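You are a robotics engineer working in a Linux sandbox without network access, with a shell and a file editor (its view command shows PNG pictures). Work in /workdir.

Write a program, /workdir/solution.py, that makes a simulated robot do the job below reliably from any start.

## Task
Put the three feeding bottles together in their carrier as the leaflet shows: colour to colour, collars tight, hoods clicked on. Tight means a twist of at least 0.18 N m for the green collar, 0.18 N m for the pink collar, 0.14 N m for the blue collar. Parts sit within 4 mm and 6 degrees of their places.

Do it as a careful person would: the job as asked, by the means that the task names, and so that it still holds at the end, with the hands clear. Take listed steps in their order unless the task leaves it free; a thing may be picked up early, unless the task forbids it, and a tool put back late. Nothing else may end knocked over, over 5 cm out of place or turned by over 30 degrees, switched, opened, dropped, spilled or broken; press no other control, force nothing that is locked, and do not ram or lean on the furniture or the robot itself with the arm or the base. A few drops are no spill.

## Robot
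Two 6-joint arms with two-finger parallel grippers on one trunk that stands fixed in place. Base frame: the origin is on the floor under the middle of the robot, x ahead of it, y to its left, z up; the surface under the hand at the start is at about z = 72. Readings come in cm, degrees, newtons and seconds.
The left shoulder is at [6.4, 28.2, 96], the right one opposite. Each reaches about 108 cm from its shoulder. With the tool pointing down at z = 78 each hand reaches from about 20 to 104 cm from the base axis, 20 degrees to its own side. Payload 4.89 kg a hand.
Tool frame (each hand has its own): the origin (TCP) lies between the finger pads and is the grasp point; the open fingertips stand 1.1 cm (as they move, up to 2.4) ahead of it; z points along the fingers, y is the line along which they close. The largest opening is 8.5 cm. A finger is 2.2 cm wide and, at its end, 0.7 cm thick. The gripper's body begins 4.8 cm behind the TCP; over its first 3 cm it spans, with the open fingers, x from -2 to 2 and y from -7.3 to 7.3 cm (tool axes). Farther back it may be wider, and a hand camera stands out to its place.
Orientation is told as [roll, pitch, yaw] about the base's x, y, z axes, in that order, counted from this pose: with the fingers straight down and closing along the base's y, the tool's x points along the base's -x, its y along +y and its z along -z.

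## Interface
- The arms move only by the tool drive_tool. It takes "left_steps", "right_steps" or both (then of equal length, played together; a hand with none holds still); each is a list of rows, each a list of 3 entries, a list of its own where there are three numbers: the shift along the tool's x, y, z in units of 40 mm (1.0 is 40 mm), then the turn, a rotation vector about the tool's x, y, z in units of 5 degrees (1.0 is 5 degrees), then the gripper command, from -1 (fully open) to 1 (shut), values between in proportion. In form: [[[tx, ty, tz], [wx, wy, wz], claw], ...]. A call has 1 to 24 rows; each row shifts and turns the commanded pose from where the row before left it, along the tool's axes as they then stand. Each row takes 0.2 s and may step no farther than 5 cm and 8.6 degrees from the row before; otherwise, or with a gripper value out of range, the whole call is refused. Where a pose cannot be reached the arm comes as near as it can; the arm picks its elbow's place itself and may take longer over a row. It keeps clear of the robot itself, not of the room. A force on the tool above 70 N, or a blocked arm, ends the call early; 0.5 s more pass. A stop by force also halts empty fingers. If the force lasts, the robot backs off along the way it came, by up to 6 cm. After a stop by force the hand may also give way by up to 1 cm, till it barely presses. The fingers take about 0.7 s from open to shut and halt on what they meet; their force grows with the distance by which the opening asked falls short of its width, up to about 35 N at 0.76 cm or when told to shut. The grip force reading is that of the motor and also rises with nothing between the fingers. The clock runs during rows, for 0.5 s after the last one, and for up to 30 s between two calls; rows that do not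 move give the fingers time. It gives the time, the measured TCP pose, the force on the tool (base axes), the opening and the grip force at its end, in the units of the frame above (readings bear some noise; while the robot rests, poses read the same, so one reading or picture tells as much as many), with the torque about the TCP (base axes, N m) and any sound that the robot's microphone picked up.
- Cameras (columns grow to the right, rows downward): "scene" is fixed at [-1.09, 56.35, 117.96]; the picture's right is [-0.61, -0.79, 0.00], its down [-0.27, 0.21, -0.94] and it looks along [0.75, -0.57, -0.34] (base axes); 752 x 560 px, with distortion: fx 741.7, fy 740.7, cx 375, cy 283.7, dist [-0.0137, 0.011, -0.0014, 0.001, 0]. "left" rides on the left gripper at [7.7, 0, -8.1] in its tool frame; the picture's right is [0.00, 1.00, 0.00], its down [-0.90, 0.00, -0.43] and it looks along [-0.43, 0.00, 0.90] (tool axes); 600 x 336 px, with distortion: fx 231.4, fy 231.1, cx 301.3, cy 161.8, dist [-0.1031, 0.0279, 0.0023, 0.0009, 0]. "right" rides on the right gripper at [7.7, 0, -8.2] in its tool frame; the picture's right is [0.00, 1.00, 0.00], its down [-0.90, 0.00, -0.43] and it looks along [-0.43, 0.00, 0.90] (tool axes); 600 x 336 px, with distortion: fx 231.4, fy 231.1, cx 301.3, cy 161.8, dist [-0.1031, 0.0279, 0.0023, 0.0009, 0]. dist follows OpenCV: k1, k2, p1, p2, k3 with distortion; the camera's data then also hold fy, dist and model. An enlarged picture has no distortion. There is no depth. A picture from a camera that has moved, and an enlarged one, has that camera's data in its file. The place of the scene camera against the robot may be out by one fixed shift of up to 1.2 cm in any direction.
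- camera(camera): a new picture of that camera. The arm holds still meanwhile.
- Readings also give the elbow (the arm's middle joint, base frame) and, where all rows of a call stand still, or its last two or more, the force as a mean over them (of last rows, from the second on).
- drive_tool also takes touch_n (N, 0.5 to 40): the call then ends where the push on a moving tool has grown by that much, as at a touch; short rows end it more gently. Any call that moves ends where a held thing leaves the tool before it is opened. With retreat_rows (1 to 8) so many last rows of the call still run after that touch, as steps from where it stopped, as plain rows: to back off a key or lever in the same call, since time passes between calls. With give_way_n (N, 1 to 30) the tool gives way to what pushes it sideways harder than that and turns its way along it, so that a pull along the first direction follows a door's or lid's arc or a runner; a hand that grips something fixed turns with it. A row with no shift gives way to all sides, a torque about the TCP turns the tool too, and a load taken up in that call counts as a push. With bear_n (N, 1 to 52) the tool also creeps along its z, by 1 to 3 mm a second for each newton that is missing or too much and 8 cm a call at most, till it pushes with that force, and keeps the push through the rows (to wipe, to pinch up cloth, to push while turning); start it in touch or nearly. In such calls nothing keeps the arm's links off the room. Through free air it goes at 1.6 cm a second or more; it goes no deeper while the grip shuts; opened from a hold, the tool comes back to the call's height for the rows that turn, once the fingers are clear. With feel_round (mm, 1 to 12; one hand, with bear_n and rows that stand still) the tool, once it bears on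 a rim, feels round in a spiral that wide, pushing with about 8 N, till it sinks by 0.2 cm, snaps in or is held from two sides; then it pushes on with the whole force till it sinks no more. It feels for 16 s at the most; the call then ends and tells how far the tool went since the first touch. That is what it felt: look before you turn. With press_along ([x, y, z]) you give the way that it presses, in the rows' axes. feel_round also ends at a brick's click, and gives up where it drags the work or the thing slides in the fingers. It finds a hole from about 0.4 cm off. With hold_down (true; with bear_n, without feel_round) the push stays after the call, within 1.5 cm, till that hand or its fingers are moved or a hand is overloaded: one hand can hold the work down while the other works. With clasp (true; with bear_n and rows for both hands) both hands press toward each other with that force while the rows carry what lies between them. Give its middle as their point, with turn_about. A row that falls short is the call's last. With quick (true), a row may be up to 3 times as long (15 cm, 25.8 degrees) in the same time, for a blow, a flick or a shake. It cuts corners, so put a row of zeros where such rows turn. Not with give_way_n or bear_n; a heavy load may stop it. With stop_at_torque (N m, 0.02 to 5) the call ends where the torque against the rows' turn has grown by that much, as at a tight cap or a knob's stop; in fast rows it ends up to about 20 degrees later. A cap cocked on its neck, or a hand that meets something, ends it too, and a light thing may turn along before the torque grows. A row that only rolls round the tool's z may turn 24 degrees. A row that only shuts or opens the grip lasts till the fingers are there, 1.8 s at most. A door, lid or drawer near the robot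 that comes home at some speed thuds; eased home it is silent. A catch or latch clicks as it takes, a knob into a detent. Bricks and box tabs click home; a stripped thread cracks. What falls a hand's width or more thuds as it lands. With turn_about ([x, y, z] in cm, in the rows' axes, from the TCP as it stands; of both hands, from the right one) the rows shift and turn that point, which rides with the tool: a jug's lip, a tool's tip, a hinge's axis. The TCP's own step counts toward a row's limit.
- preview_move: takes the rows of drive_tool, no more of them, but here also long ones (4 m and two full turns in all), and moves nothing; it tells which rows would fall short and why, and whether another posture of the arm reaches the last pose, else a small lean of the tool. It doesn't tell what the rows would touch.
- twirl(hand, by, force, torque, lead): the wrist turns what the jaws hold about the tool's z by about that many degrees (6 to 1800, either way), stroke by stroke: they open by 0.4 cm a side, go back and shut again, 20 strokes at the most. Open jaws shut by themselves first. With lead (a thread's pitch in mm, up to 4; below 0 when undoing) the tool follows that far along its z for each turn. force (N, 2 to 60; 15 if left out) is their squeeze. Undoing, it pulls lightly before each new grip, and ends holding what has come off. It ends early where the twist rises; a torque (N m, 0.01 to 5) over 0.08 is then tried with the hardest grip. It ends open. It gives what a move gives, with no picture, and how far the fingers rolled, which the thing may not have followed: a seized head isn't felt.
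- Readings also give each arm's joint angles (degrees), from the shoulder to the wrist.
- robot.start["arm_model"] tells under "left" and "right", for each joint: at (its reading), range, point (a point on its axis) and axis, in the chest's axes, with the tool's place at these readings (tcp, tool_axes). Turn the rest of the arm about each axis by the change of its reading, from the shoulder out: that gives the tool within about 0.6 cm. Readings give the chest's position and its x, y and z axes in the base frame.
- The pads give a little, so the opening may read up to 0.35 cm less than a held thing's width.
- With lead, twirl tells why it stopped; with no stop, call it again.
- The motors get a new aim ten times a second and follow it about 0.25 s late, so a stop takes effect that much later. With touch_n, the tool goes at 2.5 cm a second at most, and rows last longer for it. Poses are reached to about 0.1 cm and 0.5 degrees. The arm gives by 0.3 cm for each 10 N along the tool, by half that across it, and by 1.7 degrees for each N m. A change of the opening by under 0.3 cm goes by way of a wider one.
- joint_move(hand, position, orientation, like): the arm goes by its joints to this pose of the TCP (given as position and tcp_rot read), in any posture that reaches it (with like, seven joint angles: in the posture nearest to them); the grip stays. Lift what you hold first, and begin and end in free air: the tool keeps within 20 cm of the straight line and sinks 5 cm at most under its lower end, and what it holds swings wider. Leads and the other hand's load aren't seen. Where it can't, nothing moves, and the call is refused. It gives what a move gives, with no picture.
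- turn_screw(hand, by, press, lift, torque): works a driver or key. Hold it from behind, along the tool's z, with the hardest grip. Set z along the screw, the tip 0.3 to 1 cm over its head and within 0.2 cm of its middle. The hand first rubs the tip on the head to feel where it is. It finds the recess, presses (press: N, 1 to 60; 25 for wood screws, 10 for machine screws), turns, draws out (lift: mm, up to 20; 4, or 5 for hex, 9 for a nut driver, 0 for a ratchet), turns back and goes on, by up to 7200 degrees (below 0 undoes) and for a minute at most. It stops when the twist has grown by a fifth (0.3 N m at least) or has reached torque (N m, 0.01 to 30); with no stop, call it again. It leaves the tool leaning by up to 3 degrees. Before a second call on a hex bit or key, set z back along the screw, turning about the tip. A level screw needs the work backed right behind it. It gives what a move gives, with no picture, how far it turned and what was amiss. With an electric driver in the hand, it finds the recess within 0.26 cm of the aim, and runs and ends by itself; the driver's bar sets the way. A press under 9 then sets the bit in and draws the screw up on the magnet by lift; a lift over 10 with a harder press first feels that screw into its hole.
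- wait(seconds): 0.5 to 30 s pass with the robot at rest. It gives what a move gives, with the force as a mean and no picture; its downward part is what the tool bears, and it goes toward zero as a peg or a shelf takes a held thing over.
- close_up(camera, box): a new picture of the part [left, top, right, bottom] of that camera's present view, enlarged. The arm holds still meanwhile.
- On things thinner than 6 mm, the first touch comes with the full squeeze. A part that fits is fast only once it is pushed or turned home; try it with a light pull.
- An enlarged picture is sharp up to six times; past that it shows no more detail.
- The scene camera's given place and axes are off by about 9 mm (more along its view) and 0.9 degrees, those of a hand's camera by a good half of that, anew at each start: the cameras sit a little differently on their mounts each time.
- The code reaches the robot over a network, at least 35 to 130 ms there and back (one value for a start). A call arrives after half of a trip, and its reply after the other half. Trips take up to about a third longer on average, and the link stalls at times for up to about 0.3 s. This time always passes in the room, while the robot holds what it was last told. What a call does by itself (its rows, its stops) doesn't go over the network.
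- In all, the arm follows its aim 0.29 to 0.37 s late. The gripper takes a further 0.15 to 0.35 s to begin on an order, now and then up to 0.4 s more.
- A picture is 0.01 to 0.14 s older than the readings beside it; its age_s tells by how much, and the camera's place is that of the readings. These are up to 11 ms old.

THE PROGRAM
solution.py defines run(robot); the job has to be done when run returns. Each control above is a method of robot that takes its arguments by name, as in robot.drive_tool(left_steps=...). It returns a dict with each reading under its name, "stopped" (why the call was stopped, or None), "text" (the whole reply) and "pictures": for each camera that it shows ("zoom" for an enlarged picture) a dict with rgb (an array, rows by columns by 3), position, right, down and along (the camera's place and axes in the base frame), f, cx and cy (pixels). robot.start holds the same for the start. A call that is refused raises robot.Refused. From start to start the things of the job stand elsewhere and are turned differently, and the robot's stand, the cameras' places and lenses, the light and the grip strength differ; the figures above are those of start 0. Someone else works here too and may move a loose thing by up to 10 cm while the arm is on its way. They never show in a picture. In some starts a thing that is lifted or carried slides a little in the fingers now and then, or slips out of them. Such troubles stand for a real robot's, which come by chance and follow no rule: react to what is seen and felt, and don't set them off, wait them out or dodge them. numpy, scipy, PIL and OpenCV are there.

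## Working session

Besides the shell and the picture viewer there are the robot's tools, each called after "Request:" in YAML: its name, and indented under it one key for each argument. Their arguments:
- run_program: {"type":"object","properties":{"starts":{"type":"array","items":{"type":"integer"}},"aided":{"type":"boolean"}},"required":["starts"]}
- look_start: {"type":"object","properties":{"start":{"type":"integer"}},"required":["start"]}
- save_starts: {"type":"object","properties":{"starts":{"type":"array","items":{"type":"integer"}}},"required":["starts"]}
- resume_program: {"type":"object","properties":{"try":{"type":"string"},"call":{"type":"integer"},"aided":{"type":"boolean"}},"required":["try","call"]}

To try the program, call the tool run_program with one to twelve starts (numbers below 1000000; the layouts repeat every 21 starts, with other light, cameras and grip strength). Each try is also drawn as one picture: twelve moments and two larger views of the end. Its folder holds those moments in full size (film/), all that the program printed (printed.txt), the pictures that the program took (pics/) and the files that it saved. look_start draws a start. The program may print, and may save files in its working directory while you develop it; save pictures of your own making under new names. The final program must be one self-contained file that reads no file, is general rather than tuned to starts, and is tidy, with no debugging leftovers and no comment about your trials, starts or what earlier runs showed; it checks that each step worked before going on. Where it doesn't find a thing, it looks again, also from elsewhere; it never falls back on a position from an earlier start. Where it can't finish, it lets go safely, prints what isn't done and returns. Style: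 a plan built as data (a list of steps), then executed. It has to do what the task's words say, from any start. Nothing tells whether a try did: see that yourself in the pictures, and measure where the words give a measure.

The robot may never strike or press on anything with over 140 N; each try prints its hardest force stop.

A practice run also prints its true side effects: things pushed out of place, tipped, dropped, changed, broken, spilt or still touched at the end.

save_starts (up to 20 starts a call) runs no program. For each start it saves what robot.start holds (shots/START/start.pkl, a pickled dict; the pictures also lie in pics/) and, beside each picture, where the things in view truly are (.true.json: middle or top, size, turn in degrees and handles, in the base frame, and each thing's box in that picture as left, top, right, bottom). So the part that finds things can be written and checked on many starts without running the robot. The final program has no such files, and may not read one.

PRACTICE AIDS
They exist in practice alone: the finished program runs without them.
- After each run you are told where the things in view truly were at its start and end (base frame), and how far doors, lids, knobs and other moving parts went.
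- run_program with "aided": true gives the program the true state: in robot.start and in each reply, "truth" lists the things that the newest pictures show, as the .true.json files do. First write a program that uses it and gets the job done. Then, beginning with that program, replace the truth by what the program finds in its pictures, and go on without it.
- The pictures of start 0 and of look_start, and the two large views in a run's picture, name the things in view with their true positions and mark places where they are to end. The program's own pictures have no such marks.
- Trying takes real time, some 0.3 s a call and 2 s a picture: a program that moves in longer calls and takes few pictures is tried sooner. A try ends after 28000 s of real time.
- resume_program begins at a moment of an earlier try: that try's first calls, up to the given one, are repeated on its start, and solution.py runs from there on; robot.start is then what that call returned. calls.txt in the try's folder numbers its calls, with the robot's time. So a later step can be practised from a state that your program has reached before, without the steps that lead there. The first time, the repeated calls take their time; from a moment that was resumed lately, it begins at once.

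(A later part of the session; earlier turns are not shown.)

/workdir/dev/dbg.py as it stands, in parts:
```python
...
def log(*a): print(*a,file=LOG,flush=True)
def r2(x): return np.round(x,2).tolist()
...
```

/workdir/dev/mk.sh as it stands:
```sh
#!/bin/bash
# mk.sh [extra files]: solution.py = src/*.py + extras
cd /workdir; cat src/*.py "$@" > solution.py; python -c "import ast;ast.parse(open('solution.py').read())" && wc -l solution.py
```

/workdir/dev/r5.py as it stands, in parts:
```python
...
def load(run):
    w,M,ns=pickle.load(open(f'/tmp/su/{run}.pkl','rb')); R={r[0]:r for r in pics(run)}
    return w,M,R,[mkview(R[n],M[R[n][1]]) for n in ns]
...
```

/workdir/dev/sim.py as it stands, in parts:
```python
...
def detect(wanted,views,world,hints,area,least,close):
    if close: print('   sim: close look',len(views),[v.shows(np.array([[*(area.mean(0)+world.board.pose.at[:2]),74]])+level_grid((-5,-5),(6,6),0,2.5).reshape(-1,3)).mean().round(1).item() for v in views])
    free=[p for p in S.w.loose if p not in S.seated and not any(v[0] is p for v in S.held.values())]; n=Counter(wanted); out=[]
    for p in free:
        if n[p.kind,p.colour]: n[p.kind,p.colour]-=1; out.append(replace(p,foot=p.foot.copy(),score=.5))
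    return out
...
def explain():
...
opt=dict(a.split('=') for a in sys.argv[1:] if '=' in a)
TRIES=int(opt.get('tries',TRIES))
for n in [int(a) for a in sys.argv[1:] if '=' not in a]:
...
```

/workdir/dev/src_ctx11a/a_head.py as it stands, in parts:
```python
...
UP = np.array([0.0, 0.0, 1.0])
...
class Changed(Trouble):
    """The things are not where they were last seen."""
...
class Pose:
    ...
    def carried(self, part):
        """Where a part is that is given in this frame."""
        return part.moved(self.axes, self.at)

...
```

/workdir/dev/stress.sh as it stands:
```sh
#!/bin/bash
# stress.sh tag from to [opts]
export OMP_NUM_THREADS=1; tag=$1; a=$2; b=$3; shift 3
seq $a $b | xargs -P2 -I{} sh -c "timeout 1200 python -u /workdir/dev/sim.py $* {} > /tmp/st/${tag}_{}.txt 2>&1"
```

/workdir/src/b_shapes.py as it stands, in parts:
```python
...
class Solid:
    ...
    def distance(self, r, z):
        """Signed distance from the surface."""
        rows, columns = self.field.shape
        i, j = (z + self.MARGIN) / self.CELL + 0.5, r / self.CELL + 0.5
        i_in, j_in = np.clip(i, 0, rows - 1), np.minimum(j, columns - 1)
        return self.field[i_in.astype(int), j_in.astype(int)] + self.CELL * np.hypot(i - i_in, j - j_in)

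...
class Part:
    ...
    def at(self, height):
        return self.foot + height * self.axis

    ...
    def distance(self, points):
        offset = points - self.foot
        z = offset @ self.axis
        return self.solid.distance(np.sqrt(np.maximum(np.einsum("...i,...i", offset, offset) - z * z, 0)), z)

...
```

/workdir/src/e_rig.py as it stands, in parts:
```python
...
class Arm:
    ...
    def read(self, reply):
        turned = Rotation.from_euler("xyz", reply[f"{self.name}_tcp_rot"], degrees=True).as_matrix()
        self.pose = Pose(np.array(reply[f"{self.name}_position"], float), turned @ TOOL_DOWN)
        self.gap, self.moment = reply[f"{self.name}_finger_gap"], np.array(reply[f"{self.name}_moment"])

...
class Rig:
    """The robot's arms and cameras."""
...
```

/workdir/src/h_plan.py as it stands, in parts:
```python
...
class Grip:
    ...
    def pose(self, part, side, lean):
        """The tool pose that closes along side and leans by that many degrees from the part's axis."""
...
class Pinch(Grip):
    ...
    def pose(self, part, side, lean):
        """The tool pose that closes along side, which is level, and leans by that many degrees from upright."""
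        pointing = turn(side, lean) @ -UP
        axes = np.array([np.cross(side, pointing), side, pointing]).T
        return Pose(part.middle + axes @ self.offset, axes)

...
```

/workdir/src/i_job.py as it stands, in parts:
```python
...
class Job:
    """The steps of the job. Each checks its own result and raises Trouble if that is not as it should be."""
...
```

```bash
cd /workdir; cat > /tmp/e.py <<'EOF'
s=open('/workdir/dev/sim.py').read()
s=s.replace("TRIES=int(opt","""if 'why' in opt:
    def _mr(j,p):
        if j.cleared: explain(); print([(q.name,(q.middle-j.world.carrier.pose.at).round(1).tolist()) for q in j.world.loose]); sys.exit()
        return _m(j,p)
    _m=Job.make_room; Job.make_room=_mr
TRIES=int(opt""")
open('/workdir/dev/sim.py','w').write(s)
EOF
python /tmp/e.py; export OMP_NUM_THREADS=1; (timeout 250 python -u dev/sim.py drop=0.006 any=1 why=1 0 > /tmp/st/p_0.txt 2>&1 & timeout 250 python -u dev/sim.py drop=0.006 any=1 why=1 3 > /tmp/st/p_3.txt 2>&1; wait);  tail -n 30 /tmp/st/p_[03].txt | cut -c1-430
```

```text
==> /tmp/st/p_0.txt <==
   sim: put white tube at [64.2  5.8 74.2] tilt 79
Trying to put the tube at the green mark: the white tube has left the fingers.
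   sim: close look 6 [1.0, 1.0, 1.0, 1.0, 1.0, 1.0]
Trying to put the tube at the pink mark: there is no way to bring the white tube to its place.
  why white tube [-0.6 20.5  0.8] [-0.67 -0.72  0.18] c [75. -3. 74.]
     1.7 7.95 0 [(0.04, 'tube0.0', 'l', 90, 345), (0.04, 'tube0.0', 'l', 90, 30), (0.04, 'tube0.0', 'l', 90, 15)]
     3.6 6.9 0 [(0.02, 'tube0.0', 'r', 80, 345), (0.02, 'tube0.0', 'r', 80, 15), (0.02, 'tube0.0', 'r', 80, 0)]
     0.68 4.2 0 [(0.04, 'tube0.0', 'l', 90, 345), (0.04, 'tube0.0', 'l', 90, 30), (0.04, 'tube0.0', 'l', 90, 15)]
     0.68 2.8 0 [(0.04, 'tube0.0', 'l', 90, 345), (0.04, 'tube0.0', 'l', 90, 15), (0.04, 'tube0.0', 'l', 90, 0)]
     0.68 0.3 0 [(0.04, 'board0.0 tube0.0', 'l', 90, 0), (0.04, 'board0.0 tube0.0', 'l', -90, 180), (-0.01, 'tube-0.0', 'l', 80, 0)]
     1.7 7.95 0 [(0.02, 'tube0.0 bottle0.0', 'r', 60, 0), (0.02, 'tube0.0 bottle0.0', 'r', -60, 180), (0.02, 'tube0.0 bottle0.0', 'l', 60, 0)]
     3.6 6.9 0 [(0.04, 'tube0.0', 'r', 50, 15), (0.04, 'tube0.0', 'r', -50, 195), (0.04, 'tube0.0', 'l', 130, 0)]
     0.68 4.2 0 [(-0.01, 'tube-0.0', 'r', 80, 30), (-0.01, 'tube-0.0', 'r', 80, 15), (-0.01, 'tube-0.0', 'r', 80, 0)]
     0.68 2.8 0 [(-0.01, 'tube-0.0', 'r', 80, 30), (-0.01, 'tube-0.0', 'r', 80, 15), (-0.01, 'tube-0.0', 'r', 70, 345)]
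     0.68 0.3 0 [(-0.01, 'tube-0.0', 'l', 90, 0), (-0.01, 'tube-0.0', 'l', 80, 0), (-0.01, 'tube-0.0', 'l', -80, 180)]
  why white tube [-0.6 20.5  0.8] [-0.67 -0.72  0.18] c [75. -3. 74.]
     1.7 7.95 0 [(0.04, 'tube0.0', 'l', 90, 345), (0.04, 'tube0.0', 'l', 90, 30), (0.04, 'tube0.0', 'l', 90, 15)]
     3.6 6.9 0 [(0.02, 'tube0.0', 'r', 80, 345), (0.02, 'tube0.0', 'r', 80, 15), (0.02, 'tube0.0', 'r', 80, 0)]
     0.68 4.2 0 [(0.04, 'tube0.0', 'l', 90, 345), (0.04, 'tube0.0', 'l', 90, 30), (0.04, 'tube0.0', 'l', 90, 15)]
     0.68 2.8 0 [(0.04, 'tube0.0', 'l', 90, 345), (0.04, 'tube0.0', 'l', 90, 15), (0.04, 'tube0.0', 'l', 90, 0)]
     0.68 0.3 0 [(0.04, 'board0.0 tube0.0', 'l', 90, 0), (0.04, 'board0.0 tube0.0', 'l', -90, 180), (-0.01, 'tube-0.0', 'l', 80, 0)]
     1.7 7.95 0 [(0.02, 'tube0.0 bottle0.0', 'r', 60, 0), (0.02, 'tube0.0 bottle0.0', 'r', -60, 180), (0.02, 'tube0.0 bottle0.0', 'l', 60, 0)]
     3.6 6.9 0 [(0.04, 'tube0.0', 'r', 50, 15), (0.04, 'tube0.0', 'r', -50, 195), (0.04, 'tube0.0', 'l', 130, 0)]
     0.68 4.2 0 [(-0.01, 'tube-0.0', 'r', 80, 30), (-0.01, 'tube-0.0', 'r', 80, 15), (-0.01, 'tube-0.0', 'r', 80, 0)]
     0.68 2.8 0 [(-0.01, 'tube-0.0', 'r', 80, 30), (-0.01, 'tube-0.0', 'r', 80, 15), (-0.01, 'tube-0.0', 'r', 70, 345)]
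     0.68 0.3 0 [(-0.01, 'tube-0.0', 'l', 90, 0), (-0.01, 'tube-0.0', 'l', 80, 0), (-0.01, 'tube-0.0', 'l', -80, 180)]
[('pink hood', [-14.7, -41.6, 0.9]), ('blue collar', [-5.8, -22.0, 0.5]), ('pink collar', [-22.2, -30.2, 0.1]), ('green collar', [-10.8, 1.3, 0.5]), ('blue hood', [2.7, -19.6, 1.9]), ('green hood', [5.2, -28.0, 1.9]), ('white tube', [-0.6, 20.5, 0.8]), ('amber teat', [-7.8, 28.9, 1.4]), ('amber teat', [-24.2, -20.6, 0.3]), ('amber teat', [-19.7, 20.5, 1.4]), ('white tube', [-0.6, 20.5, 0.8])]

==> /tmp/st/p_3.txt <==
   sim: put white tube at [51.5  1.5 77.3] tilt 0
Trying to put the tube at the green mark: the white tube has left the fingers.
   sim: close look 6 [1.0, 1.0, 1.0, 1.0, 1.0, 1.0]
Trying to put the tube at the pink mark: there is no way to bring the white tube to its place.
  why white tube [-18.8  40.5   2.8] [-0. -0.  1.] c [ 54. -13.  74.]
     1.7 7.95 0 [(-0.88, 'tube-0.9', 'r', 60, 345), (-0.88, 'tube-0.9', 'r', 60, 330), (-0.88, 'tube-0.9', 'r', 60, 315)]
     3.6 6.9 0 [(-0.88, 'tube-0.9', 'r', 60, 345), (-0.88, 'tube-0.9', 'r', 60, 330), (-0.88, 'tube-0.9', 'r', 60, 315)]
     0.68 4.2 0 []
     0.68 2.8 0 [(-0.88, 'tube-0.9', 'r', 60, 345), (-0.88, 'tube-0.9', 'r', 60, 330), (-0.88, 'tube-0.9', 'r', 60, 285)]
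     0.68 0.3 0 [(-0.88, 'tube-0.9 tube-0.9', 'r', 50, 315), (-0.88, 'tube-0.9', 'r', 60, 345), (-0.88, 'tube-0.9', 'r', 50, 345)]
     1.7 7.95 0 [(-0.88, 'tube-0.9', 'r', 60, 345), (-0.88, 'tube-0.9', 'r', 60, 330), (-0.88, 'tube-0.9', 'r', 60, 315)]
     3.6 6.9 0 [(-0.88, 'tube-0.9', 'r', 60, 345), (-0.88, 'tube-0.9', 'r', 60, 330), (-0.88, 'tube-0.9', 'r', 60, 315)]
     0.68 4.2 0 []
     0.68 2.8 0 [(-0.88, 'tube-0.9', 'r', 60, 345), (-0.88, 'tube-0.9', 'r', 60, 330), (-0.88, 'tube-0.9', 'r', 60, 285)]
     0.68 0.3 0 [(-0.88, 'tube-0.9 tube-0.9', 'r', 50, 315), (-0.88, 'tube-0.9', 'r', 60, 345), (-0.88, 'tube-0.9', 'r', 50, 345)]
  why white tube [-18.8  40.5   2.8] [-0. -0.  1.] c [ 54. -13.  74.]
     1.7 7.95 0 [(-0.88, 'tube-0.9', 'r', 60, 345), (-0.88, 'tube-0.9', 'r', 60, 330), (-0.88, 'tube-0.9', 'r', 60, 315)]
     3.6 6.9 0 [(-0.88, 'tube-0.9', 'r', 60, 345), (-0.88, 'tube-0.9', 'r', 60, 330), (-0.88, 'tube-0.9', 'r', 60, 315)]
     0.68 4.2 0 []
     0.68 2.8 0 [(-0.88, 'tube-0.9', 'r', 60, 345), (-0.88, 'tube-0.9', 'r', 60, 330), (-0.88, 'tube-0.9', 'r', 60, 285)]
     0.68 0.3 0 [(-0.88, 'tube-0.9 tube-0.9', 'r', 50, 315), (-0.88, 'tube-0.9', 'r', 60, 345), (-0.88, 'tube-0.9', 'r', 50, 345)]
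     1.7 7.95 0 [(-0.88, 'tube-0.9', 'r', 60, 345), (-0.88, 'tube-0.9', 'r', 60, 330), (-0.88, 'tube-0.9', 'r', 60, 315)]
     3.6 6.9 0 [(-0.88, 'tube-0.9', 'r', 60, 345), (-0.88, 'tube-0.9', 'r', 60, 330), (-0.88, 'tube-0.9', 'r', 60, 315)]
     0.68 4.2 0 []
     0.68 2.8 0 [(-0.88, 'tube-0.9', 'r', 60, 345), (-0.88, 'tube-0.9', 'r', 60, 330), (-0.88, 'tube-0.9', 'r', 60, 285)]
     0.68 0.3 0 [(-0.88, 'tube-0.9 tube-0.9', 'r', 50, 315), (-0.88, 'tube-0.9', 'r', 60, 345), (-0.88, 'tube-0.9', 'r', 50, 345)]
[('green hood', [-12.0, -39.9, 1.3]), ('blue collar', [-14.0, -11.2, 0.5]), ('pink collar', [-22.0, -32.1, 0.1]), ('pink hood', [-0.9, -40.6, 0.9]), ('green collar', [-15.1, -0.4, 0.5]), ('blue hood', [2.6, -18.9, 1.9]), ('amber teat', [10.1, -5.9, 1.0]), ('amber teat', [-22.8, 18.6, 0.8]), ('white tube', [-18.8, 40.5, 2.8]), ('amber teat', [-23.6, -7.4, 0.3]), ('white tube', [-18.8, 40.5, 2.8])]
```

```bash
cd /workdir; sed -i 's/        if n\[p.kind,p.colour\]: n/        if n[p.kind,p.colour] and not any(map(p.matches,world.loose)): n/' dev/sim.py; time timeout 400 dev/stress.sh p 0 7 drop=0.006 any=1; pkill -f sim.py; tail -n 40 /tmp/st/p_*.txt | grep -v tight | cut -c1-150
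```

```text
==> /tmp/st/p_0.txt <==
   sim: put white tube at [64.2  5.8 74.2] tilt 79
Trying to put the tube at the green mark: the white tube has left the fingers.
   sim: close look 6 [1.0, 1.0, 1.0, 1.0, 1.0, 1.0]
   sim: put blue collar at [82.4 -5.6 75.5] tilt 90
Trying to put the collar at the blue mark: the blue collar has left the fingers.
   sim: close look 6 [1.0, 1.0, 1.0, 1.0, 1.0, 1.0]
   sim: put blue hood at [ 82.4 -15.   75.5] tilt 180
Trying to put the hood at the blue mark: the blue hood has left the fingers.
   sim: close look 6 [1.0, 1.0, 1.0, 1.0, 1.0, 1.0]
Trying to put the hood at the blue mark: there is no way to bring the blue hood to its place.
   sim: set down blue hood [ 59.5 -33.   75.4] 94
All three bottles are put together.
== 0 seated 15 calls 509 t 1152 hits {} cpu 67

==> /tmp/st/p_1.txt <==
   sim: put white tube at [75.2 -6.1 77.4] tilt 0
Trying to put the tube at the blue mark: the white tube has left the fingers.
   sim: close look 6 [1.0, 1.0, 1.0, 1.0, 1.0, 1.0]
   sim: put green hood at [77.8  8.4 75.5] tilt 0
Trying to put the hood at the green mark: the green hood has left the fingers.
   sim: close look 6 [1.0, 1.0, 1.0, 1.0, 1.0, 1.0]
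All three bottles are put together.
== 1 seated 15 calls 462 t 1035 hits {} cpu 25

==> /tmp/st/p_2.txt <==
/workdir/src/e_rig.py:137: UserWarning: Gimbal lock detected. Setting third angle to zero since it is not possible to uniquely determine all angles.
  reply = self.robot.drive_tool(**steps, **options)
   sim: put amber teat at [72.7  5.8 75. ] tilt 180
Trying to put the teat at the pink mark: the amber teat has left the fingers.
   sim: close look 6 [1.0, 1.0, 1.0, 1.0, 1.0, 1.0]
Trying to put the teat at the blue mark: there is no way to bring the amber teat to its place.
   sim: put amber teat at [65.7 31.8 74.2] tilt 108
   sim: close look 6 [1.0, 1.0, 1.0, 1.0, 1.0, 1.0]
All three bottles are put together.
== 2 seated 15 calls 466 t 1076 hits {} cpu 46

==> /tmp/st/p_3.txt <==
   sim: put white tube at [51.5  1.5 77.3] tilt 0
Trying to put the tube at the green mark: the white tube has left the fingers.
   sim: close look 6 [1.0, 1.0, 1.0, 1.0, 1.0, 1.0]
   sim: put amber teat at [ 45.  -21.7  74.1] tilt 108
Trying to put the teat at the blue mark: the amber teat has left the fingers.
   sim: close look 6 [1.0, 1.0, 1.0, 1.0, 1.0, 1.0]
Trying to put the teat at the blue mark: there is no way to bring the amber teat to its place.
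   sim: set down amber teat [57.5 17.  74.6] 108
/workdir/src/e_rig.py:137: UserWarning: Gimbal lock detected. Setting third angle to zero since it is not possible to uniquely determine all angles.
  reply = self.robot.drive_tool(**steps, **options)
   sim: put blue collar at [ 43.6 -15.   74. ] tilt 0
Trying to put the collar at the blue mark: the blue collar has left the fingers.
   sim: close look 6 [1.0, 1.0, 1.0, 1.0, 1.0, 1.0]
   sim: put blue hood at [ 45.  -18.1  75.5] tilt 180
Trying to put the hood at the blue mark: the blue hood has left the fingers.
   sim: close look 6 [1.0, 1.0, 1.0, 1.0, 1.0, 1.0]
Trying to put the hood at the blue mark: there is no way to bring the blue hood to its place.
   sim: set down blue hood [ 39.5 -43.   75.4] 94
All three bottles are put together.
== 3 seated 15 calls 558 t 1266 hits {} cpu 106

==> /tmp/st/p_4.txt <==
   sim: put green hood at [50.3  8.2 75.5] tilt 180
Trying to put the hood at the green mark: the green hood has left the fingers.
   sim: close look 6 [1.0, 1.0, 1.0, 1.0, 1.0, 1.0]
Trying to put the hood at the green mark: there is no way to bring the green hood to its place.
   sim: set down green hood [60.5 32.  75.4] 94
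   sim: put pink hood at [67.6  3.9 75.5] tilt 180
Trying to put the hood at the pink mark: the pink hood has left the fingers.
   sim: close look 6 [1.0, 1.0, 1.0, 1.0, 1.0, 1.0]
Trying to put the hood at the pink mark: there is no way to bring the pink hood to its place.
   sim: set down pink hood [ 44.5 -28.   75.4] 94
   sim: put blue hood at [ 62.1 -14.9  75.5] tilt 180
Trying to put the hood at the blue mark: the blue hood has left the fingers.
   sim: close look 6 [1.0, 1.0, 1.0, 1.0, 1.0, 1.0]
Trying to put the hood at the blue mark: there is no way to bring the blue hood to its place.
   sim: set down blue hood [ 62.5 -28.   75.4] 94
   sim: put pink hood at [67.3 -0.4 75.5] tilt 0
Trying to put the hood at the pink mark: the pink hood has left the fingers.
   sim: close look 6 [1.0, 1.0, 1.0, 1.0, 1.0, 1.0]
All three bottles are put together.
== 4 seated 15 calls 595 t 1355 hits {} cpu 164

==> /tmp/st/p_5.txt <==
   sim: put white tube at [56.1  7.7 77.3] tilt 0
Trying to put the tube at the green mark: the white tube has left the fingers.
   sim: close look 6 [1.0, 1.0, 1.0, 1.0, 1.0, 1.0]
   sim: put white tube at [72.3  7.3 77.3] tilt 180
Trying to put the tube at the green mark: the white tube has left the fingers.
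   sim: close look 6 [1.0, 1.0, 1.0, 1.0, 1.0, 1.0]
   sim: put white tube at [56.1 -9.7 77.3] tilt 0
Trying to put the tube at the pink mark: the white tube has left the fingers.
   sim: close look 6 [1.0, 1.0, 1.0, 1.0, 1.0, 1.0]
Trying to put the tube at the green mark: there is no way to bring the white tube to its place.
   sim: set down white tube [63.5 22.  74.1] 79
All three bottles are put together.
== 5 seated 15 calls 517 t 1175 hits {} cpu 96

==> /tmp/st/p_6.txt <==
Trying to put the bottle at the pink mark: there is no way to bring the pink bottle to its place.
   sim: set down pink bottle [60.5 20.  78.6] 0
   sim: put white tube at [67.1 -5.4 77.4] tilt 180
Trying to put the tube at the green mark: the white tube has left the fingers.
   sim: close look 6 [1.0, 1.0, 1.0, 1.0, 1.0, 1.0]
Trying to put the tube at the blue mark: there is no way to bring the white tube to its place.
   sim: set down white tube [60.5 20.  74.2] 79

==> /tmp/st/p_7.txt <==
   sim: put pink bottle at [72.7 -3.1 78.6] tilt 0
Trying to put the bottle at the pink mark: the pink bottle has left the fingers.
   sim: close look 6 [1.0, 1.0, 1.0, 1.0, 1.0, 1.0]
   sim: put white tube at [51.8  2.3 74.1] tilt 79
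Trying to put the tube at the green mark: the white tube has left the fingers.
   sim: close look 6 [1.0, 1.0, 1.0, 1.0, 1.0, 1.0]
   sim: put white tube at [ 72.3 -16.   77.3] tilt 180
Trying to put the tube at the pink mark: the white tube has left the fingers.
   sim: close look 6 [1.0, 1.0, 1.0, 1.0, 1.0, 1.0]
Trying to put the tube at the blue mark: there is no way to bring the white tube to its place.
   sim: set down white tube [67.5 22.  74.1] 79
All three bottles are put together.
== 7 seated 15 calls 507 t 1145 hits {} cpu 128
real	6m40.003s
user	0m0.005s
sys	0m0.002s
```

```bash
cd /workdir; cat > dev/drop2.py <<'EOF'


# ---- practice only: lets a carried part go near the carrier, to exercise the recovery
_drive=Rig.drive; DR={'left':4,'rng':None}
def drive(s,arm,aims,preview=False,**o):
    if DR['rng'] is None and s.world.board is not None: DR['rng']=np.random.default_rng(int(s.world.board.pose.at[0]*1e5+SEED))
    if arm.load and DR['left'] and preview and __import__('sys')._getframe(2).f_code.co_name=='insert' and DR['rng'].random()<{'bottle':.08,'tube':.25,'teat':.4}.get(arm.load.kind,.3):
        K=[k for k,a in enumerate(aims) if s.world.carrier.plate.distance(a.carried(arm.load).middle*[1,1,0]+74*UP)<4]
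        if K:
            k=DR['rng'].choice(K); DR['left']-=1; load=arm.load; ask=arm.asked
            log(f'DROP #{SPY.n}',load.name,r2(aims[k].carried(load).middle-s.world.carrier.pose.at),round(aims[k].carried(load).tilt))
            if k and _drive(s,arm,aims[:k],preview): return True
            arm.load=None; arm.asked=arm.gap+.9; _drive(s,arm,aims[k:k+5]); _drive(s,arm,[arm.aim,arm.aim,ask]); arm.way_out=1.0
            raise Changed(f'the {load.name} has left the fingers')
    return _drive(s,arm,aims,preview,**o)
Rig.drive=drive; SEED=1
EOF
dev/mk.sh dev/dbg.py dev/drop2.py
```

```text
2304 solution.py
```

Request:
run_program:
  starts: [1014,4016,6006,6008,6009,6010,6012,6017]
  aided: true

```text
start 1014: the program ran to its end; ended at 1714 s after 1086 calls; force stops 0; side effects: none; picture: runs/038_start1014/film.png
truly, at the start (base frame, cm): green feeding bottle middle [51.3, 22.0, 78.6], turned -173.0 degrees; vent tube middle [37.4, 15.6, 76.3], turned 2.0 degrees; teat middle [52.5, 31.9, 74.0], turned 81.0 degrees; pink feeding bottle middle [77.9, 24.4, 74.6], turned -85.0 degrees; vent tube middle [36.7, -12.2, 76.3], turned 14.0 degrees; teat middle [36.5, -18.9, 74.5], turned 164.0 degrees; blue feeding bottle middle [48.2, 1.6, 78.6], turned -100.0 degrees; vent tube middle [36.3, 2.1, 76.3], turned 83.0 degrees; teat middle [36.2, -25.3, 74.0], turned 103.0 degrees; green collar middle [42.8, -34.5, 74.0], turned -4.0 degrees; green hood middle [62.5, -42.9, 75.5], turned -135.0 degrees; pink collar middle [66.3, -31.5, 74.0], turned 115.0 degrees; pink hood middle [45.0, -7.5, 75.5], turned -177.0 degrees; blue collar middle [45.2, -43.0, 74.0], turned 91.0 degrees; blue hood middle [57.5, -27.9, 75.5], turned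 54.0 degrees; bottle leaflet middle [83.3, -5.2, 85.3], turned -90.0 degrees
truly, at the end (base frame, cm): green feeding bottle middle [59.6, 0.1, 79.2], turned 157.0 degrees; pink feeding bottle middle [59.6, -8.0, 79.2], turned 65.0 degrees; blue feeding bottle middle [59.5, -16.3, 79.2], turned -145.0 degrees; teat middle [59.5, -16.3, 87.1], turned -88.0 degrees; green collar middle [59.6, 0.1, 84.7], turned -129.0 degrees; green hood middle [59.6, 0.1, 87.5], turned -105.0 degrees; pink collar middle [59.6, -8.0, 84.7], turned 56.0 degrees; pink hood middle [59.6, -8.0, 87.5], turned -146.0 degrees; blue collar middle [59.5, -16.3, 84.7], turned 69.0 degrees; blue hood middle [59.5, -16.3, 87.5], turned -62.0 degrees
Trying to put the bottle at the pink mark: there is no way to bring the pink bottle to its place.
Trying to put the tube at the pink mark: the white tube has left the fingers.
Trying to put the teat at the pink mark: the amber teat has left the fingers.
Trying to put the teat at the blue mark: the amber teat has left the fingers.
The green collar is tight at 0.51 N m.
The pink collar is tight at 0.53 N m.
The blue collar is tight at 0.37 N m.
Trying to put the hood at the blue mark: the blue hood has left the fingers.
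Trying to put the hood at the blue mark: there is no way to bring the blue hood to its place.
All three bottles are put together.

start 4016: the program ran to its end; ended at 1750 s after 1151 calls; force stops 0; side effects: none; picture: runs/038_start4016/film.png
truly, at the start (base frame, cm): green feeding bottle middle [70.3, 19.8, 78.6], turned -75.0 degrees; vent tube middle [44.4, 5.9, 73.6], turned -135.0 degrees; teat middle [54.2, 30.7, 74.5], turned -125.0 degrees; pink feeding bottle middle [63.2, 36.5, 74.6], turned -180.0 degrees; vent tube middle [40.5, 19.1, 76.3], turned 175.0 degrees; teat middle [66.2, 10.4, 75.0], turned 33.0 degrees; blue feeding bottle middle [53.8, 10.8, 78.6], turned 174.0 degrees; vent tube middle [58.0, 19.8, 74.2], turned -112.0 degrees; teat middle [51.4, -25.8, 75.0], turned -178.0 degrees; green collar middle [63.2, -37.4, 74.0], turned 151.0 degrees; green hood middle [41.3, -19.3, 75.0], turned -76.0 degrees; pink collar middle [51.2, -46.1, 73.7], turned -127.0 degrees; pink hood middle [46.6, -36.1, 75.5], turned -25.0 degrees; blue collar middle [55.3, -37.0, 74.0], turned -175.0 degrees; blue hood middle [75.3, -35.8, 75.1], turned 158.0 degrees; bottle carrier middle [63.9, -8.0, 74.9], turned -90.0 degrees
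truly, at the end (base frame, cm): green feeding bottle middle [64.5, 0.2, 79.2], turned 105.0 degrees; teat middle [64.5, -8.0, 87.1], turned -66.0 degrees; pink feeding bottle middle [64.5, -8.0, 79.2], turned 154.0 degrees; teat middle [64.5, -16.3, 87.1], turned -109.0 degrees; blue feeding bottle middle [64.5, -16.2, 79.2], turned 39.0 degrees; green collar middle [64.5, 0.2, 84.7], turned 131.0 degrees; green hood middle [64.5, 0.2, 87.5], turned -56.0 degrees; pink collar middle [64.5, -8.0, 84.7], turned 152.0 degrees; pink hood middle [64.5, -8.0, 87.5], turned 7.0 degrees; blue collar middle [64.5, -16.2, 84.7], turned 115.0 degrees; blue hood middle [64.5, -16.2, 87.5], turned -15.0 degrees
Trying to put the bottle at the green mark: the green bottle has left the fingers.
Trying to put the tube at the blue mark: the white tube has left the fingers.
Trying to put the teat at the green mark: the amber teat is not where it was.
Trying to put the teat at the green mark: the amber teat has left the fingers.
Trying to put the teat at the pink mark: the amber teat has left the fingers.
The green collar is tight at 0.43 N m.
The pink collar is tight at 0.43 N m.
The blue collar is tight at 0.38 N m.
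All three bottles are put together.

start 6006: the program ran to its end; ended at 1718 s after 1163 calls; force stops 0; side effects: none; picture: runs/038_start6006/film.png
truly, at the start (base frame, cm): green feeding bottle middle [82.6, 19.9, 78.6], turned 83.0 degrees; vent tube middle [52.2, 24.6, 76.3], turned -26.0 degrees; teat middle [66.7, 25.9, 75.0], turned -140.0 degrees; pink feeding bottle middle [55.8, 9.8, 78.6], turned -91.0 degrees; vent tube middle [77.4, 36.1, 76.3], turned 42.0 degrees; teat middle [50.3, -23.6, 74.0], turned -12.0 degrees; blue feeding bottle middle [54.2, 2.5, 78.6], turned -173.0 degrees; vent tube middle [73.9, 17.5, 74.2], turned -30.0 degrees; teat middle [54.8, 17.5, 75.0], turned 16.0 degrees; green collar middle [63.7, -1.7, 74.0], turned -62.0 degrees; green hood middle [79.7, -31.0, 75.5], turned -24.0 degrees; pink collar middle [52.3, -33.3, 73.7], turned -177.0 degrees; pink hood middle [59.8, -44.6, 74.5], turned 59.0 degrees; blue collar middle [68.7, -25.0, 74.0], turned 150.0 degrees; blue hood middle [77.2, -22.6, 75.5], turned -29.0 degrees; grey draining board middle [68.5, -3.0, 74.7], turned -90.0 degrees
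truly, at the end (base frame, cm): green feeding bottle middle [74.5, 5.0, 79.2], turned 69.0 degrees; teat middle [74.5, 5.0, 87.1], turned -155.0 degrees; pink feeding bottle middle [74.5, -3.0, 79.2], turned 176.0 degrees; blue feeding bottle middle [74.6, -11.3, 79.2], turned -133.0 degrees; green collar middle [74.5, 5.0, 84.7], turned -63.0 degrees; green hood middle [74.5, 5.0, 87.5], turned 54.0 degrees; pink collar middle [74.5, -3.0, 84.7], turned -102.0 degrees; pink hood middle [74.5, -3.0, 87.5], turned 118.0 degrees; blue collar middle [74.6, -11.3, 84.7], turned -164.0 degrees; blue hood middle [74.6, -11.3, 87.5], turned 2.0 degrees
Trying to put the collar at the pink mark: the pink collar has left the fingers.
Trying to put the collar at the blue mark: the blue collar has left the fingers.
Trying to put the collar at the blue mark: there is no way to bring the blue collar to its place.
The green collar is tight at 0.42 N m.
The pink collar is tight at 0.40 N m.
The blue collar is tight at 0.38 N m.
Trying to put the hood at the green mark: the green hood has left the fingers.
Trying to put the hood at the green mark: there is no way to bring the green hood to its place.
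All three bottles are put together.

start 6008: the program ran to its end; ended at 1880 s after 1266 calls; force stops 0; side effects: none; picture: runs/038_start6008/film.png
truly, at the start (base frame, cm): green feeding bottle middle [67.4, 21.0, 78.6], turned -107.0 degrees; vent tube middle [40.6, 4.8, 76.3], turned 27.0 degrees; teat middle [72.7, 12.3, 75.0], turned -15.0 degrees; pink feeding bottle middle [43.8, 32.8, 78.6], turned -109.0 degrees; vent tube middle [48.6, 10.4, 74.2], turned -6.0 degrees; teat middle [47.9, -13.2, 75.0], turned 126.0 degrees; blue feeding bottle middle [66.6, 47.5, 74.6], turned 173.0 degrees; vent tube middle [56.2, 31.1, 74.2], turned -72.0 degrees; teat middle [61.7, -22.1, 75.0], turned 15.0 degrees; green collar middle [69.2, -33.5, 74.0], turned -127.0 degrees; green hood middle [47.9, -39.6, 74.5], turned -114.0 degrees; pink collar middle [41.7, -6.6, 73.6], turned -174.0 degrees; pink hood middle [41.0, -26.2, 75.0], turned -164.0 degrees; blue collar middle [41.5, 17.5, 73.6], turned -121.0 degrees; blue hood middle [72.4, -24.7, 75.5], turned 178.0 degrees; bottle carrier middle [63.9, 2.0, 74.9], turned -90.0 degrees
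truly, at the end (base frame, cm): green feeding bottle middle [64.5, 10.2, 79.2], turned -122.0 degrees; pink feeding bottle middle [64.6, 2.0, 79.2], turned -149.0 degrees; blue feeding bottle middle [64.6, -6.2, 79.2], turned -151.0 degrees; teat middle [64.6, 10.2, 87.1], turned 43.0 degrees; green collar middle [64.5, 10.2, 84.7], turned -130.0 degrees; green hood middle [64.5, 10.2, 87.5], turned -135.0 degrees; pink collar middle [64.6, 2.0, 84.7], turned -140.0 degrees; pink hood middle [64.6, 2.0, 87.5], turned 143.0 degrees; blue collar middle [64.6, -6.2, 84.7], turned -151.0 degrees; blue hood middle [64.6, -6.2, 87.5], turned 148.0 degrees
Trying to put the bottle at the blue mark: the blue bottle cannot be made out between the fingers.
Trying to put the bottle at the blue mark: the blue bottle is turned in the fingers.
Trying to put the bottle at the blue mark: the blue bottle does not go in as it was held.
Trying to put the tube at the green mark: the white tube has left the fingers.
Trying to put the tube at the blue mark: the white tube has left the fingers.
Trying to put the teat at the pink mark: the amber teat has left the fingers.
The green collar is tight at 0.42 N m.
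The pink collar is tight at 0.41 N m.
The blue collar is tight at 0.45 N m.
Trying to put the hood at the green mark: the green hood is not where it was.
Trying to put the hood at the green mark: the green hood has left the fingers.
Trying to put the hood at the green mark: there is no way to bring the green hood to its place.
All three bottles are put together.

start 6009: the program ran to its end; ended at 1447 s after 921 calls; force stops 0; side effects: none; picture: runs/038_start6009/film.png
truly, at the start (base frame, cm): green feeding bottle middle [62.3, 19.8, 78.6], turned 98.0 degrees; vent tube middle [57.3, 27.4, 76.3], turned -164.0 degrees; teat middle [30.9, -20.4, 74.0], turned 62.0 degrees; pink feeding bottle middle [38.2, -4.2, 78.6], turned 167.0 degrees; vent tube middle [31.2, -3.0, 76.3], turned -170.0 degrees; teat middle [64.7, -19.0, 74.7], turned 172.0 degrees; blue feeding bottle middle [43.9, 28.9, 77.6], turned 175.0 degrees; vent tube middle [35.7, 27.5, 76.3], turned -24.0 degrees; teat middle [31.6, 5.6, 74.5], turned 147.0 degrees; green collar middle [39.4, -13.4, 74.0], turned -82.0 degrees; green hood middle [42.5, -53.0, 75.0], turned 94.0 degrees; pink collar middle [32.4, -45.1, 73.7], turned -121.0 degrees; pink hood middle [53.6, -53.6, 74.5], turned 129.0 degrees; blue collar middle [40.5, -24.2, 74.0], turned 135.0 degrees; blue hood middle [57.1, -32.0, 75.5], turned 98.0 degrees; bottle carrier middle [53.9, -13.0, 74.9], turned -90.0 degrees
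truly, at the end (base frame, cm): green feeding bottle middle [54.5, -4.8, 79.2], turned 69.0 degrees; teat middle [54.5, -4.9, 87.1], turned 76.0 degrees; pink feeding bottle middle [54.6, -12.9, 79.2], turned -148.0 degrees; blue feeding bottle middle [54.6, -21.2, 79.2], turned 133.0 degrees; vent tube middle [54.6, -21.1, 81.6], turned -109.0 degrees; teat middle [54.6, -21.2, 87.1], turned -75.0 degrees; green collar middle [54.5, -4.8, 84.7], turned 156.0 degrees; green hood middle [54.5, -4.8, 87.5], turned 44.0 degrees; pink collar middle [54.6, -12.9, 84.7], turned -67.0 degrees; pink hood middle [54.6, -12.9, 87.5], turned 100.0 degrees; blue collar middle [54.6, -21.2, 84.7], turned 93.0 degrees; blue hood middle [54.6, -21.2, 87.5], turned 22.0 degrees
Trying to put the tube at the green mark: the white tube has left the fingers.
Trying to put the tube at the blue mark: the white tube has left the fingers.
Trying to put the tube at the blue mark: the white tube needs another grasp.
Trying to put the tube at the blue mark: the white tube needs another grasp.
Trying to put the collar at the blue mark: the blue collar has left the fingers.
The green collar is tight at 0.45 N m.
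The pink collar is tight at 0.49 N m.
The blue collar is tight at 0.41 N m.
All three bottles are put together.

start 6010: the program ran to its end; ended at 2349 s after 1533 calls; force stops 0; side effects: none; picture: runs/038_start6010/film.png
truly, at the start (base frame, cm): green feeding bottle middle [59.6, 31.0, 78.6], turned 87.0 degrees; vent tube middle [60.3, 22.7, 74.2], turned -153.0 degrees; teat middle [69.7, 32.8, 74.7], turned 157.0 degrees; pink feeding bottle middle [54.3, 42.8, 77.6], turned -54.0 degrees; vent tube middle [37.7, 24.2, 76.3], turned -153.0 degrees; teat middle [47.7, 21.6, 75.0], turned 98.0 degrees; blue feeding bottle middle [47.2, 15.1, 78.6], turned -95.0 degrees; vent tube middle [36.5, 37.0, 76.3], turned 170.0 degrees; teat middle [47.2, 3.3, 75.0], turned -115.0 degrees; green collar middle [67.2, -31.2, 74.0], turned 129.0 degrees; green hood middle [53.4, -33.2, 75.5], turned -35.0 degrees; pink collar middle [42.9, -31.4, 74.0], turned -166.0 degrees; pink hood middle [53.9, -16.3, 75.5], turned 168.0 degrees; blue collar middle [40.9, -20.1, 74.0], turned -30.0 degrees; blue hood middle [62.8, -16.9, 75.5], turned -129.0 degrees; bottle leaflet middle [83.9, 3.0, 85.3], turned -82.0 degrees
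truly, at the end (base frame, cm): green feeding bottle middle [59.4, 10.2, 79.2], turned 73.0 degrees; vent tube middle [59.4, 2.0, 81.6], turned 119.0 degrees; teat middle [69.7, 32.8, 74.7], turned 157.0 degrees; pink feeding bottle middle [59.5, 1.9, 79.2], turned -98.0 degrees; vent tube middle [59.4, 10.3, 81.6], turned -161.0 degrees; teat middle [44.5, -8.1, 75.0], turned -37.0 degrees; blue feeding bottle middle [59.4, -6.2, 79.2], turned 100.0 degrees; vent tube middle [55.7, 5.1, 76.0], turned -163.0 degrees; teat middle [56.5, 30.0, 75.0], turned -130.0 degrees; green collar middle [67.2, -31.2, 74.0], turned 129.0 degrees; green hood middle [53.4, -33.2, 75.5], turned -35.0 degrees; pink collar middle [42.9, -31.4, 74.0], turned -166.0 degrees; pink hood middle [53.9, -16.3, 75.5], turned 168.0 degrees; blue collar middle [40.9, -20.1, 74.0], turned -31.0 degrees; blue hood middle [62.8, -16.9, 75.5], turned -130.0 degrees
Trying to put the tube at the green mark: the white tube has left the fingers.
Trying to put the tube at the pink mark: the white tube has left the fingers.
Trying to put the tube at the blue mark: there is no way to bring the white tube to its place.
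Trying to put the tube at the blue mark: there is no way to bring the white tube to its place.
Trying to put the tube at the blue mark: there is no way to bring the white tube to its place.
Trying to put the tube at the blue mark: there is no way to bring the white tube to its place.
Trying to put the tube at the blue mark: there is no way to bring the white tube to its place.
Trying to put the tube at the blue mark: there is no way to bring the white tube to its place.
Trying to put the tube at the blue mark: there is no way to bring the white tube to its place.
Trying to put the tube at the blue mark: there is no way to bring the white tube to its place.
Trying to put the tube at the blue mark: there is no way to bring the white tube to its place.
Trying to get ready: the white tube needs another grasp.
Trying to put the tube at the blue mark: there is no way to bring the white tube to its place.
Trying to put the tube at the blue mark: there is no way to bring the white tube to its place.
Trying to put the tube at the blue mark: there is no way to bring the white tube to its place.
Not done: put the tube at the blue mark; put the teat at the green mark; put the teat at the pink mark; put the teat at the blue mark; put the collar at the green mark; put the collar at the pink mark; put the collar at the blue mark; tighten the collar at the green mark; tighten the collar at the pink mark; tighten the collar at the blue mark; put the hood at the green mark; put the hood at the pink mark; put the hood at the blue mark

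start 6012: the program ran to its end; ended at 1440 s after 1049 calls; force stops 0; side effects: none; picture: runs/038_start6012/film.png
truly, at the start (base frame, cm): green feeding bottle middle [51.3, 22.0, 78.6], turned -173.0 degrees; vent tube middle [37.4, 15.6, 76.3], turned 2.0 degrees; teat middle [52.5, 31.9, 74.0], turned 81.0 degrees; pink feeding bottle middle [77.9, 24.4, 74.6], turned -85.0 degrees; vent tube middle [36.7, -12.2, 76.3], turned 14.0 degrees; teat middle [36.5, -18.9, 74.5], turned 164.0 degrees; blue feeding bottle middle [48.2, 1.6, 78.6], turned -100.0 degrees; vent tube middle [36.3, 2.1, 76.3], turned 83.0 degrees; teat middle [36.2, -25.3, 74.0], turned 103.0 degrees; green collar middle [42.8, -34.5, 74.0], turned -4.0 degrees; green hood middle [62.5, -42.9, 75.5], turned -135.0 degrees; pink collar middle [66.3, -31.5, 74.0], turned 115.0 degrees; pink hood middle [45.0, -7.5, 75.5], turned -177.0 degrees; blue collar middle [45.2, -43.0, 74.0], turned 91.0 degrees; blue hood middle [57.5, -27.9, 75.5], turned 54.0 degrees; bottle carrier middle [58.9, -8.0, 74.9], turned -90.0 degrees
truly, at the end (base frame, cm): green feeding bottle middle [59.5, 0.1, 79.2], turned 156.0 degrees; vent tube middle [59.5, 0.1, 81.6], turned -28.0 degrees; teat middle [59.4, 0.1, 87.1], turned -18.0 degrees; pink feeding bottle middle [59.5, -7.9, 79.2], turned 64.0 degrees; vent tube middle [59.4, -7.9, 81.6], turned 29.0 degrees; teat middle [60.5, 22.0, 74.1], turned 71.0 degrees; blue feeding bottle middle [59.4, -16.2, 79.2], turned -145.0 degrees; vent tube middle [59.5, -16.2, 81.6], turned 37.0 degrees; teat middle [59.5, -16.2, 87.1], turned 72.0 degrees; green collar middle [42.8, -34.5, 74.0], turned -4.0 degrees; green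 hood middle [62.5, -42.9, 75.5], turned -135.0 degrees; pink collar middle [66.3, -31.5, 74.0], turned 115.0 degrees; pink hood middle [45.0, -7.5, 75.5], turned -177.0 degrees; blue collar middle [45.2, -43.0, 74.0], turned 91.0 degrees; blue hood middle [57.5, -27.9, 75.5], turned 54.0 degrees
Trying to put the bottle at the pink mark: there is no way to bring the pink bottle to its place.
Trying to put the teat at the green mark: the amber teat has left the fingers.
Trying to put the teat at the pink mark: the amber teat has left the fingers.
Trying to put the teat at the pink mark: the amber teat has left the fingers.
Trying to put the teat at the pink mark: there is no way to bring the amber teat to its place.
Trying to put the teat at the pink mark: there is no way to bring the amber teat to its place.
Trying to put the teat at the pink mark: there is no way to bring the amber teat to its place.
Trying to put the teat at the pink mark: there is no way to bring the amber teat to its place.
Trying to put the teat at the pink mark: there is no way to bring the amber teat to its place.
Trying to put the teat at the pink mark: there is no way to bring the amber teat to its place.
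Trying to put the teat at the pink mark: there is no way to bring the amber teat to its place.
Trying to put the teat at the pink mark: there is no way to bring the amber teat to its place.
Trying to put the teat at the pink mark: there is no way to bring the amber teat to its place.
Trying to put the teat at the pink mark: there is no way to bring the amber teat to its place.
Not done: put the teat at the pink mark; put the collar at the green mark; put the collar at the pink mark; put the collar at the blue mark; tighten the collar at the green mark; tighten the collar at the pink mark; tighten the collar at the blue mark; put the hood at the green mark; put the hood at the pink mark; put the hood at the blue mark

start 6017: the program ran to its end; ended at 1739 s after 1158 calls; force stops 0; side effects: none; picture: runs/038_start6017/film.png
truly, at the start (base frame, cm): green feeding bottle middle [66.3, 21.7, 78.6], turned 178.0 degrees; vent tube middle [53.1, 43.8, 76.3], turned -10.0 degrees; teat middle [42.6, 7.9, 75.0], turned -173.0 degrees; pink feeding bottle middle [58.7, 27.1, 78.6], turned 125.0 degrees; vent tube middle [50.4, 30.4, 74.2], turned 34.0 degrees; teat middle [37.1, 28.2, 74.6], turned 13.0 degrees; blue feeding bottle middle [68.3, 35.3, 78.6], turned -16.0 degrees; vent tube middle [48.0, 1.7, 74.2], turned -94.0 degrees; teat middle [62.3, -22.2, 75.0], turned -67.0 degrees; green collar middle [68.0, -31.4, 74.0], turned 144.0 degrees; green hood middle [54.0, -32.6, 75.5], turned -122.0 degrees; pink collar middle [36.0, -23.0, 73.0], turned 40.0 degrees; pink hood middle [43.0, -31.5, 75.5], turned -111.0 degrees; blue collar middle [36.6, -11.6, 73.6], turned 90.0 degrees; blue hood middle [46.2, -21.9, 75.5],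 turned 9.0 degrees; bottle carrier middle [58.9, 2.0, 74.9], turned -90.0 degrees
truly, at the end (base frame, cm): green feeding bottle middle [59.4, 10.3, 79.2], turned 163.0 degrees; teat middle [59.5, 2.0, 87.1], turned 110.0 degrees; pink feeding bottle middle [59.5, 2.0, 79.2], turned 80.0 degrees; blue feeding bottle middle [59.6, -6.2, 79.2], turned -60.0 degrees; green collar middle [59.4, 10.3, 84.7], turned -81.0 degrees; green hood middle [59.4, 10.3, 87.5], turned -1.0 degrees; pink collar middle [59.5, 2.0, 84.7], turned 173.0 degrees; pink hood middle [59.5, 2.0, 87.5], turned -45.0 degrees; blue collar middle [59.6, -6.2, 84.7], turned 4.0 degrees; blue hood middle [59.6, -6.2, 87.5], turned 43.0 degrees
Trying to put the collar at the blue mark: the blue collar has left the fingers.
The green collar is tight at 0.45 N m.
The pink collar is tight at 0.47 N m.
The blue collar is tight at 0.46 N m.
Trying to put the hood at the green mark: the green hood has left the fingers.
Trying to put the hood at the green mark: there is no way to bring the green hood to its place.
Trying to put the hood at the pink mark: the pink hood has left the fingers.
Trying to put the hood at the pink mark: the pink hood has left the fingers.
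All three bottles are put together.
```

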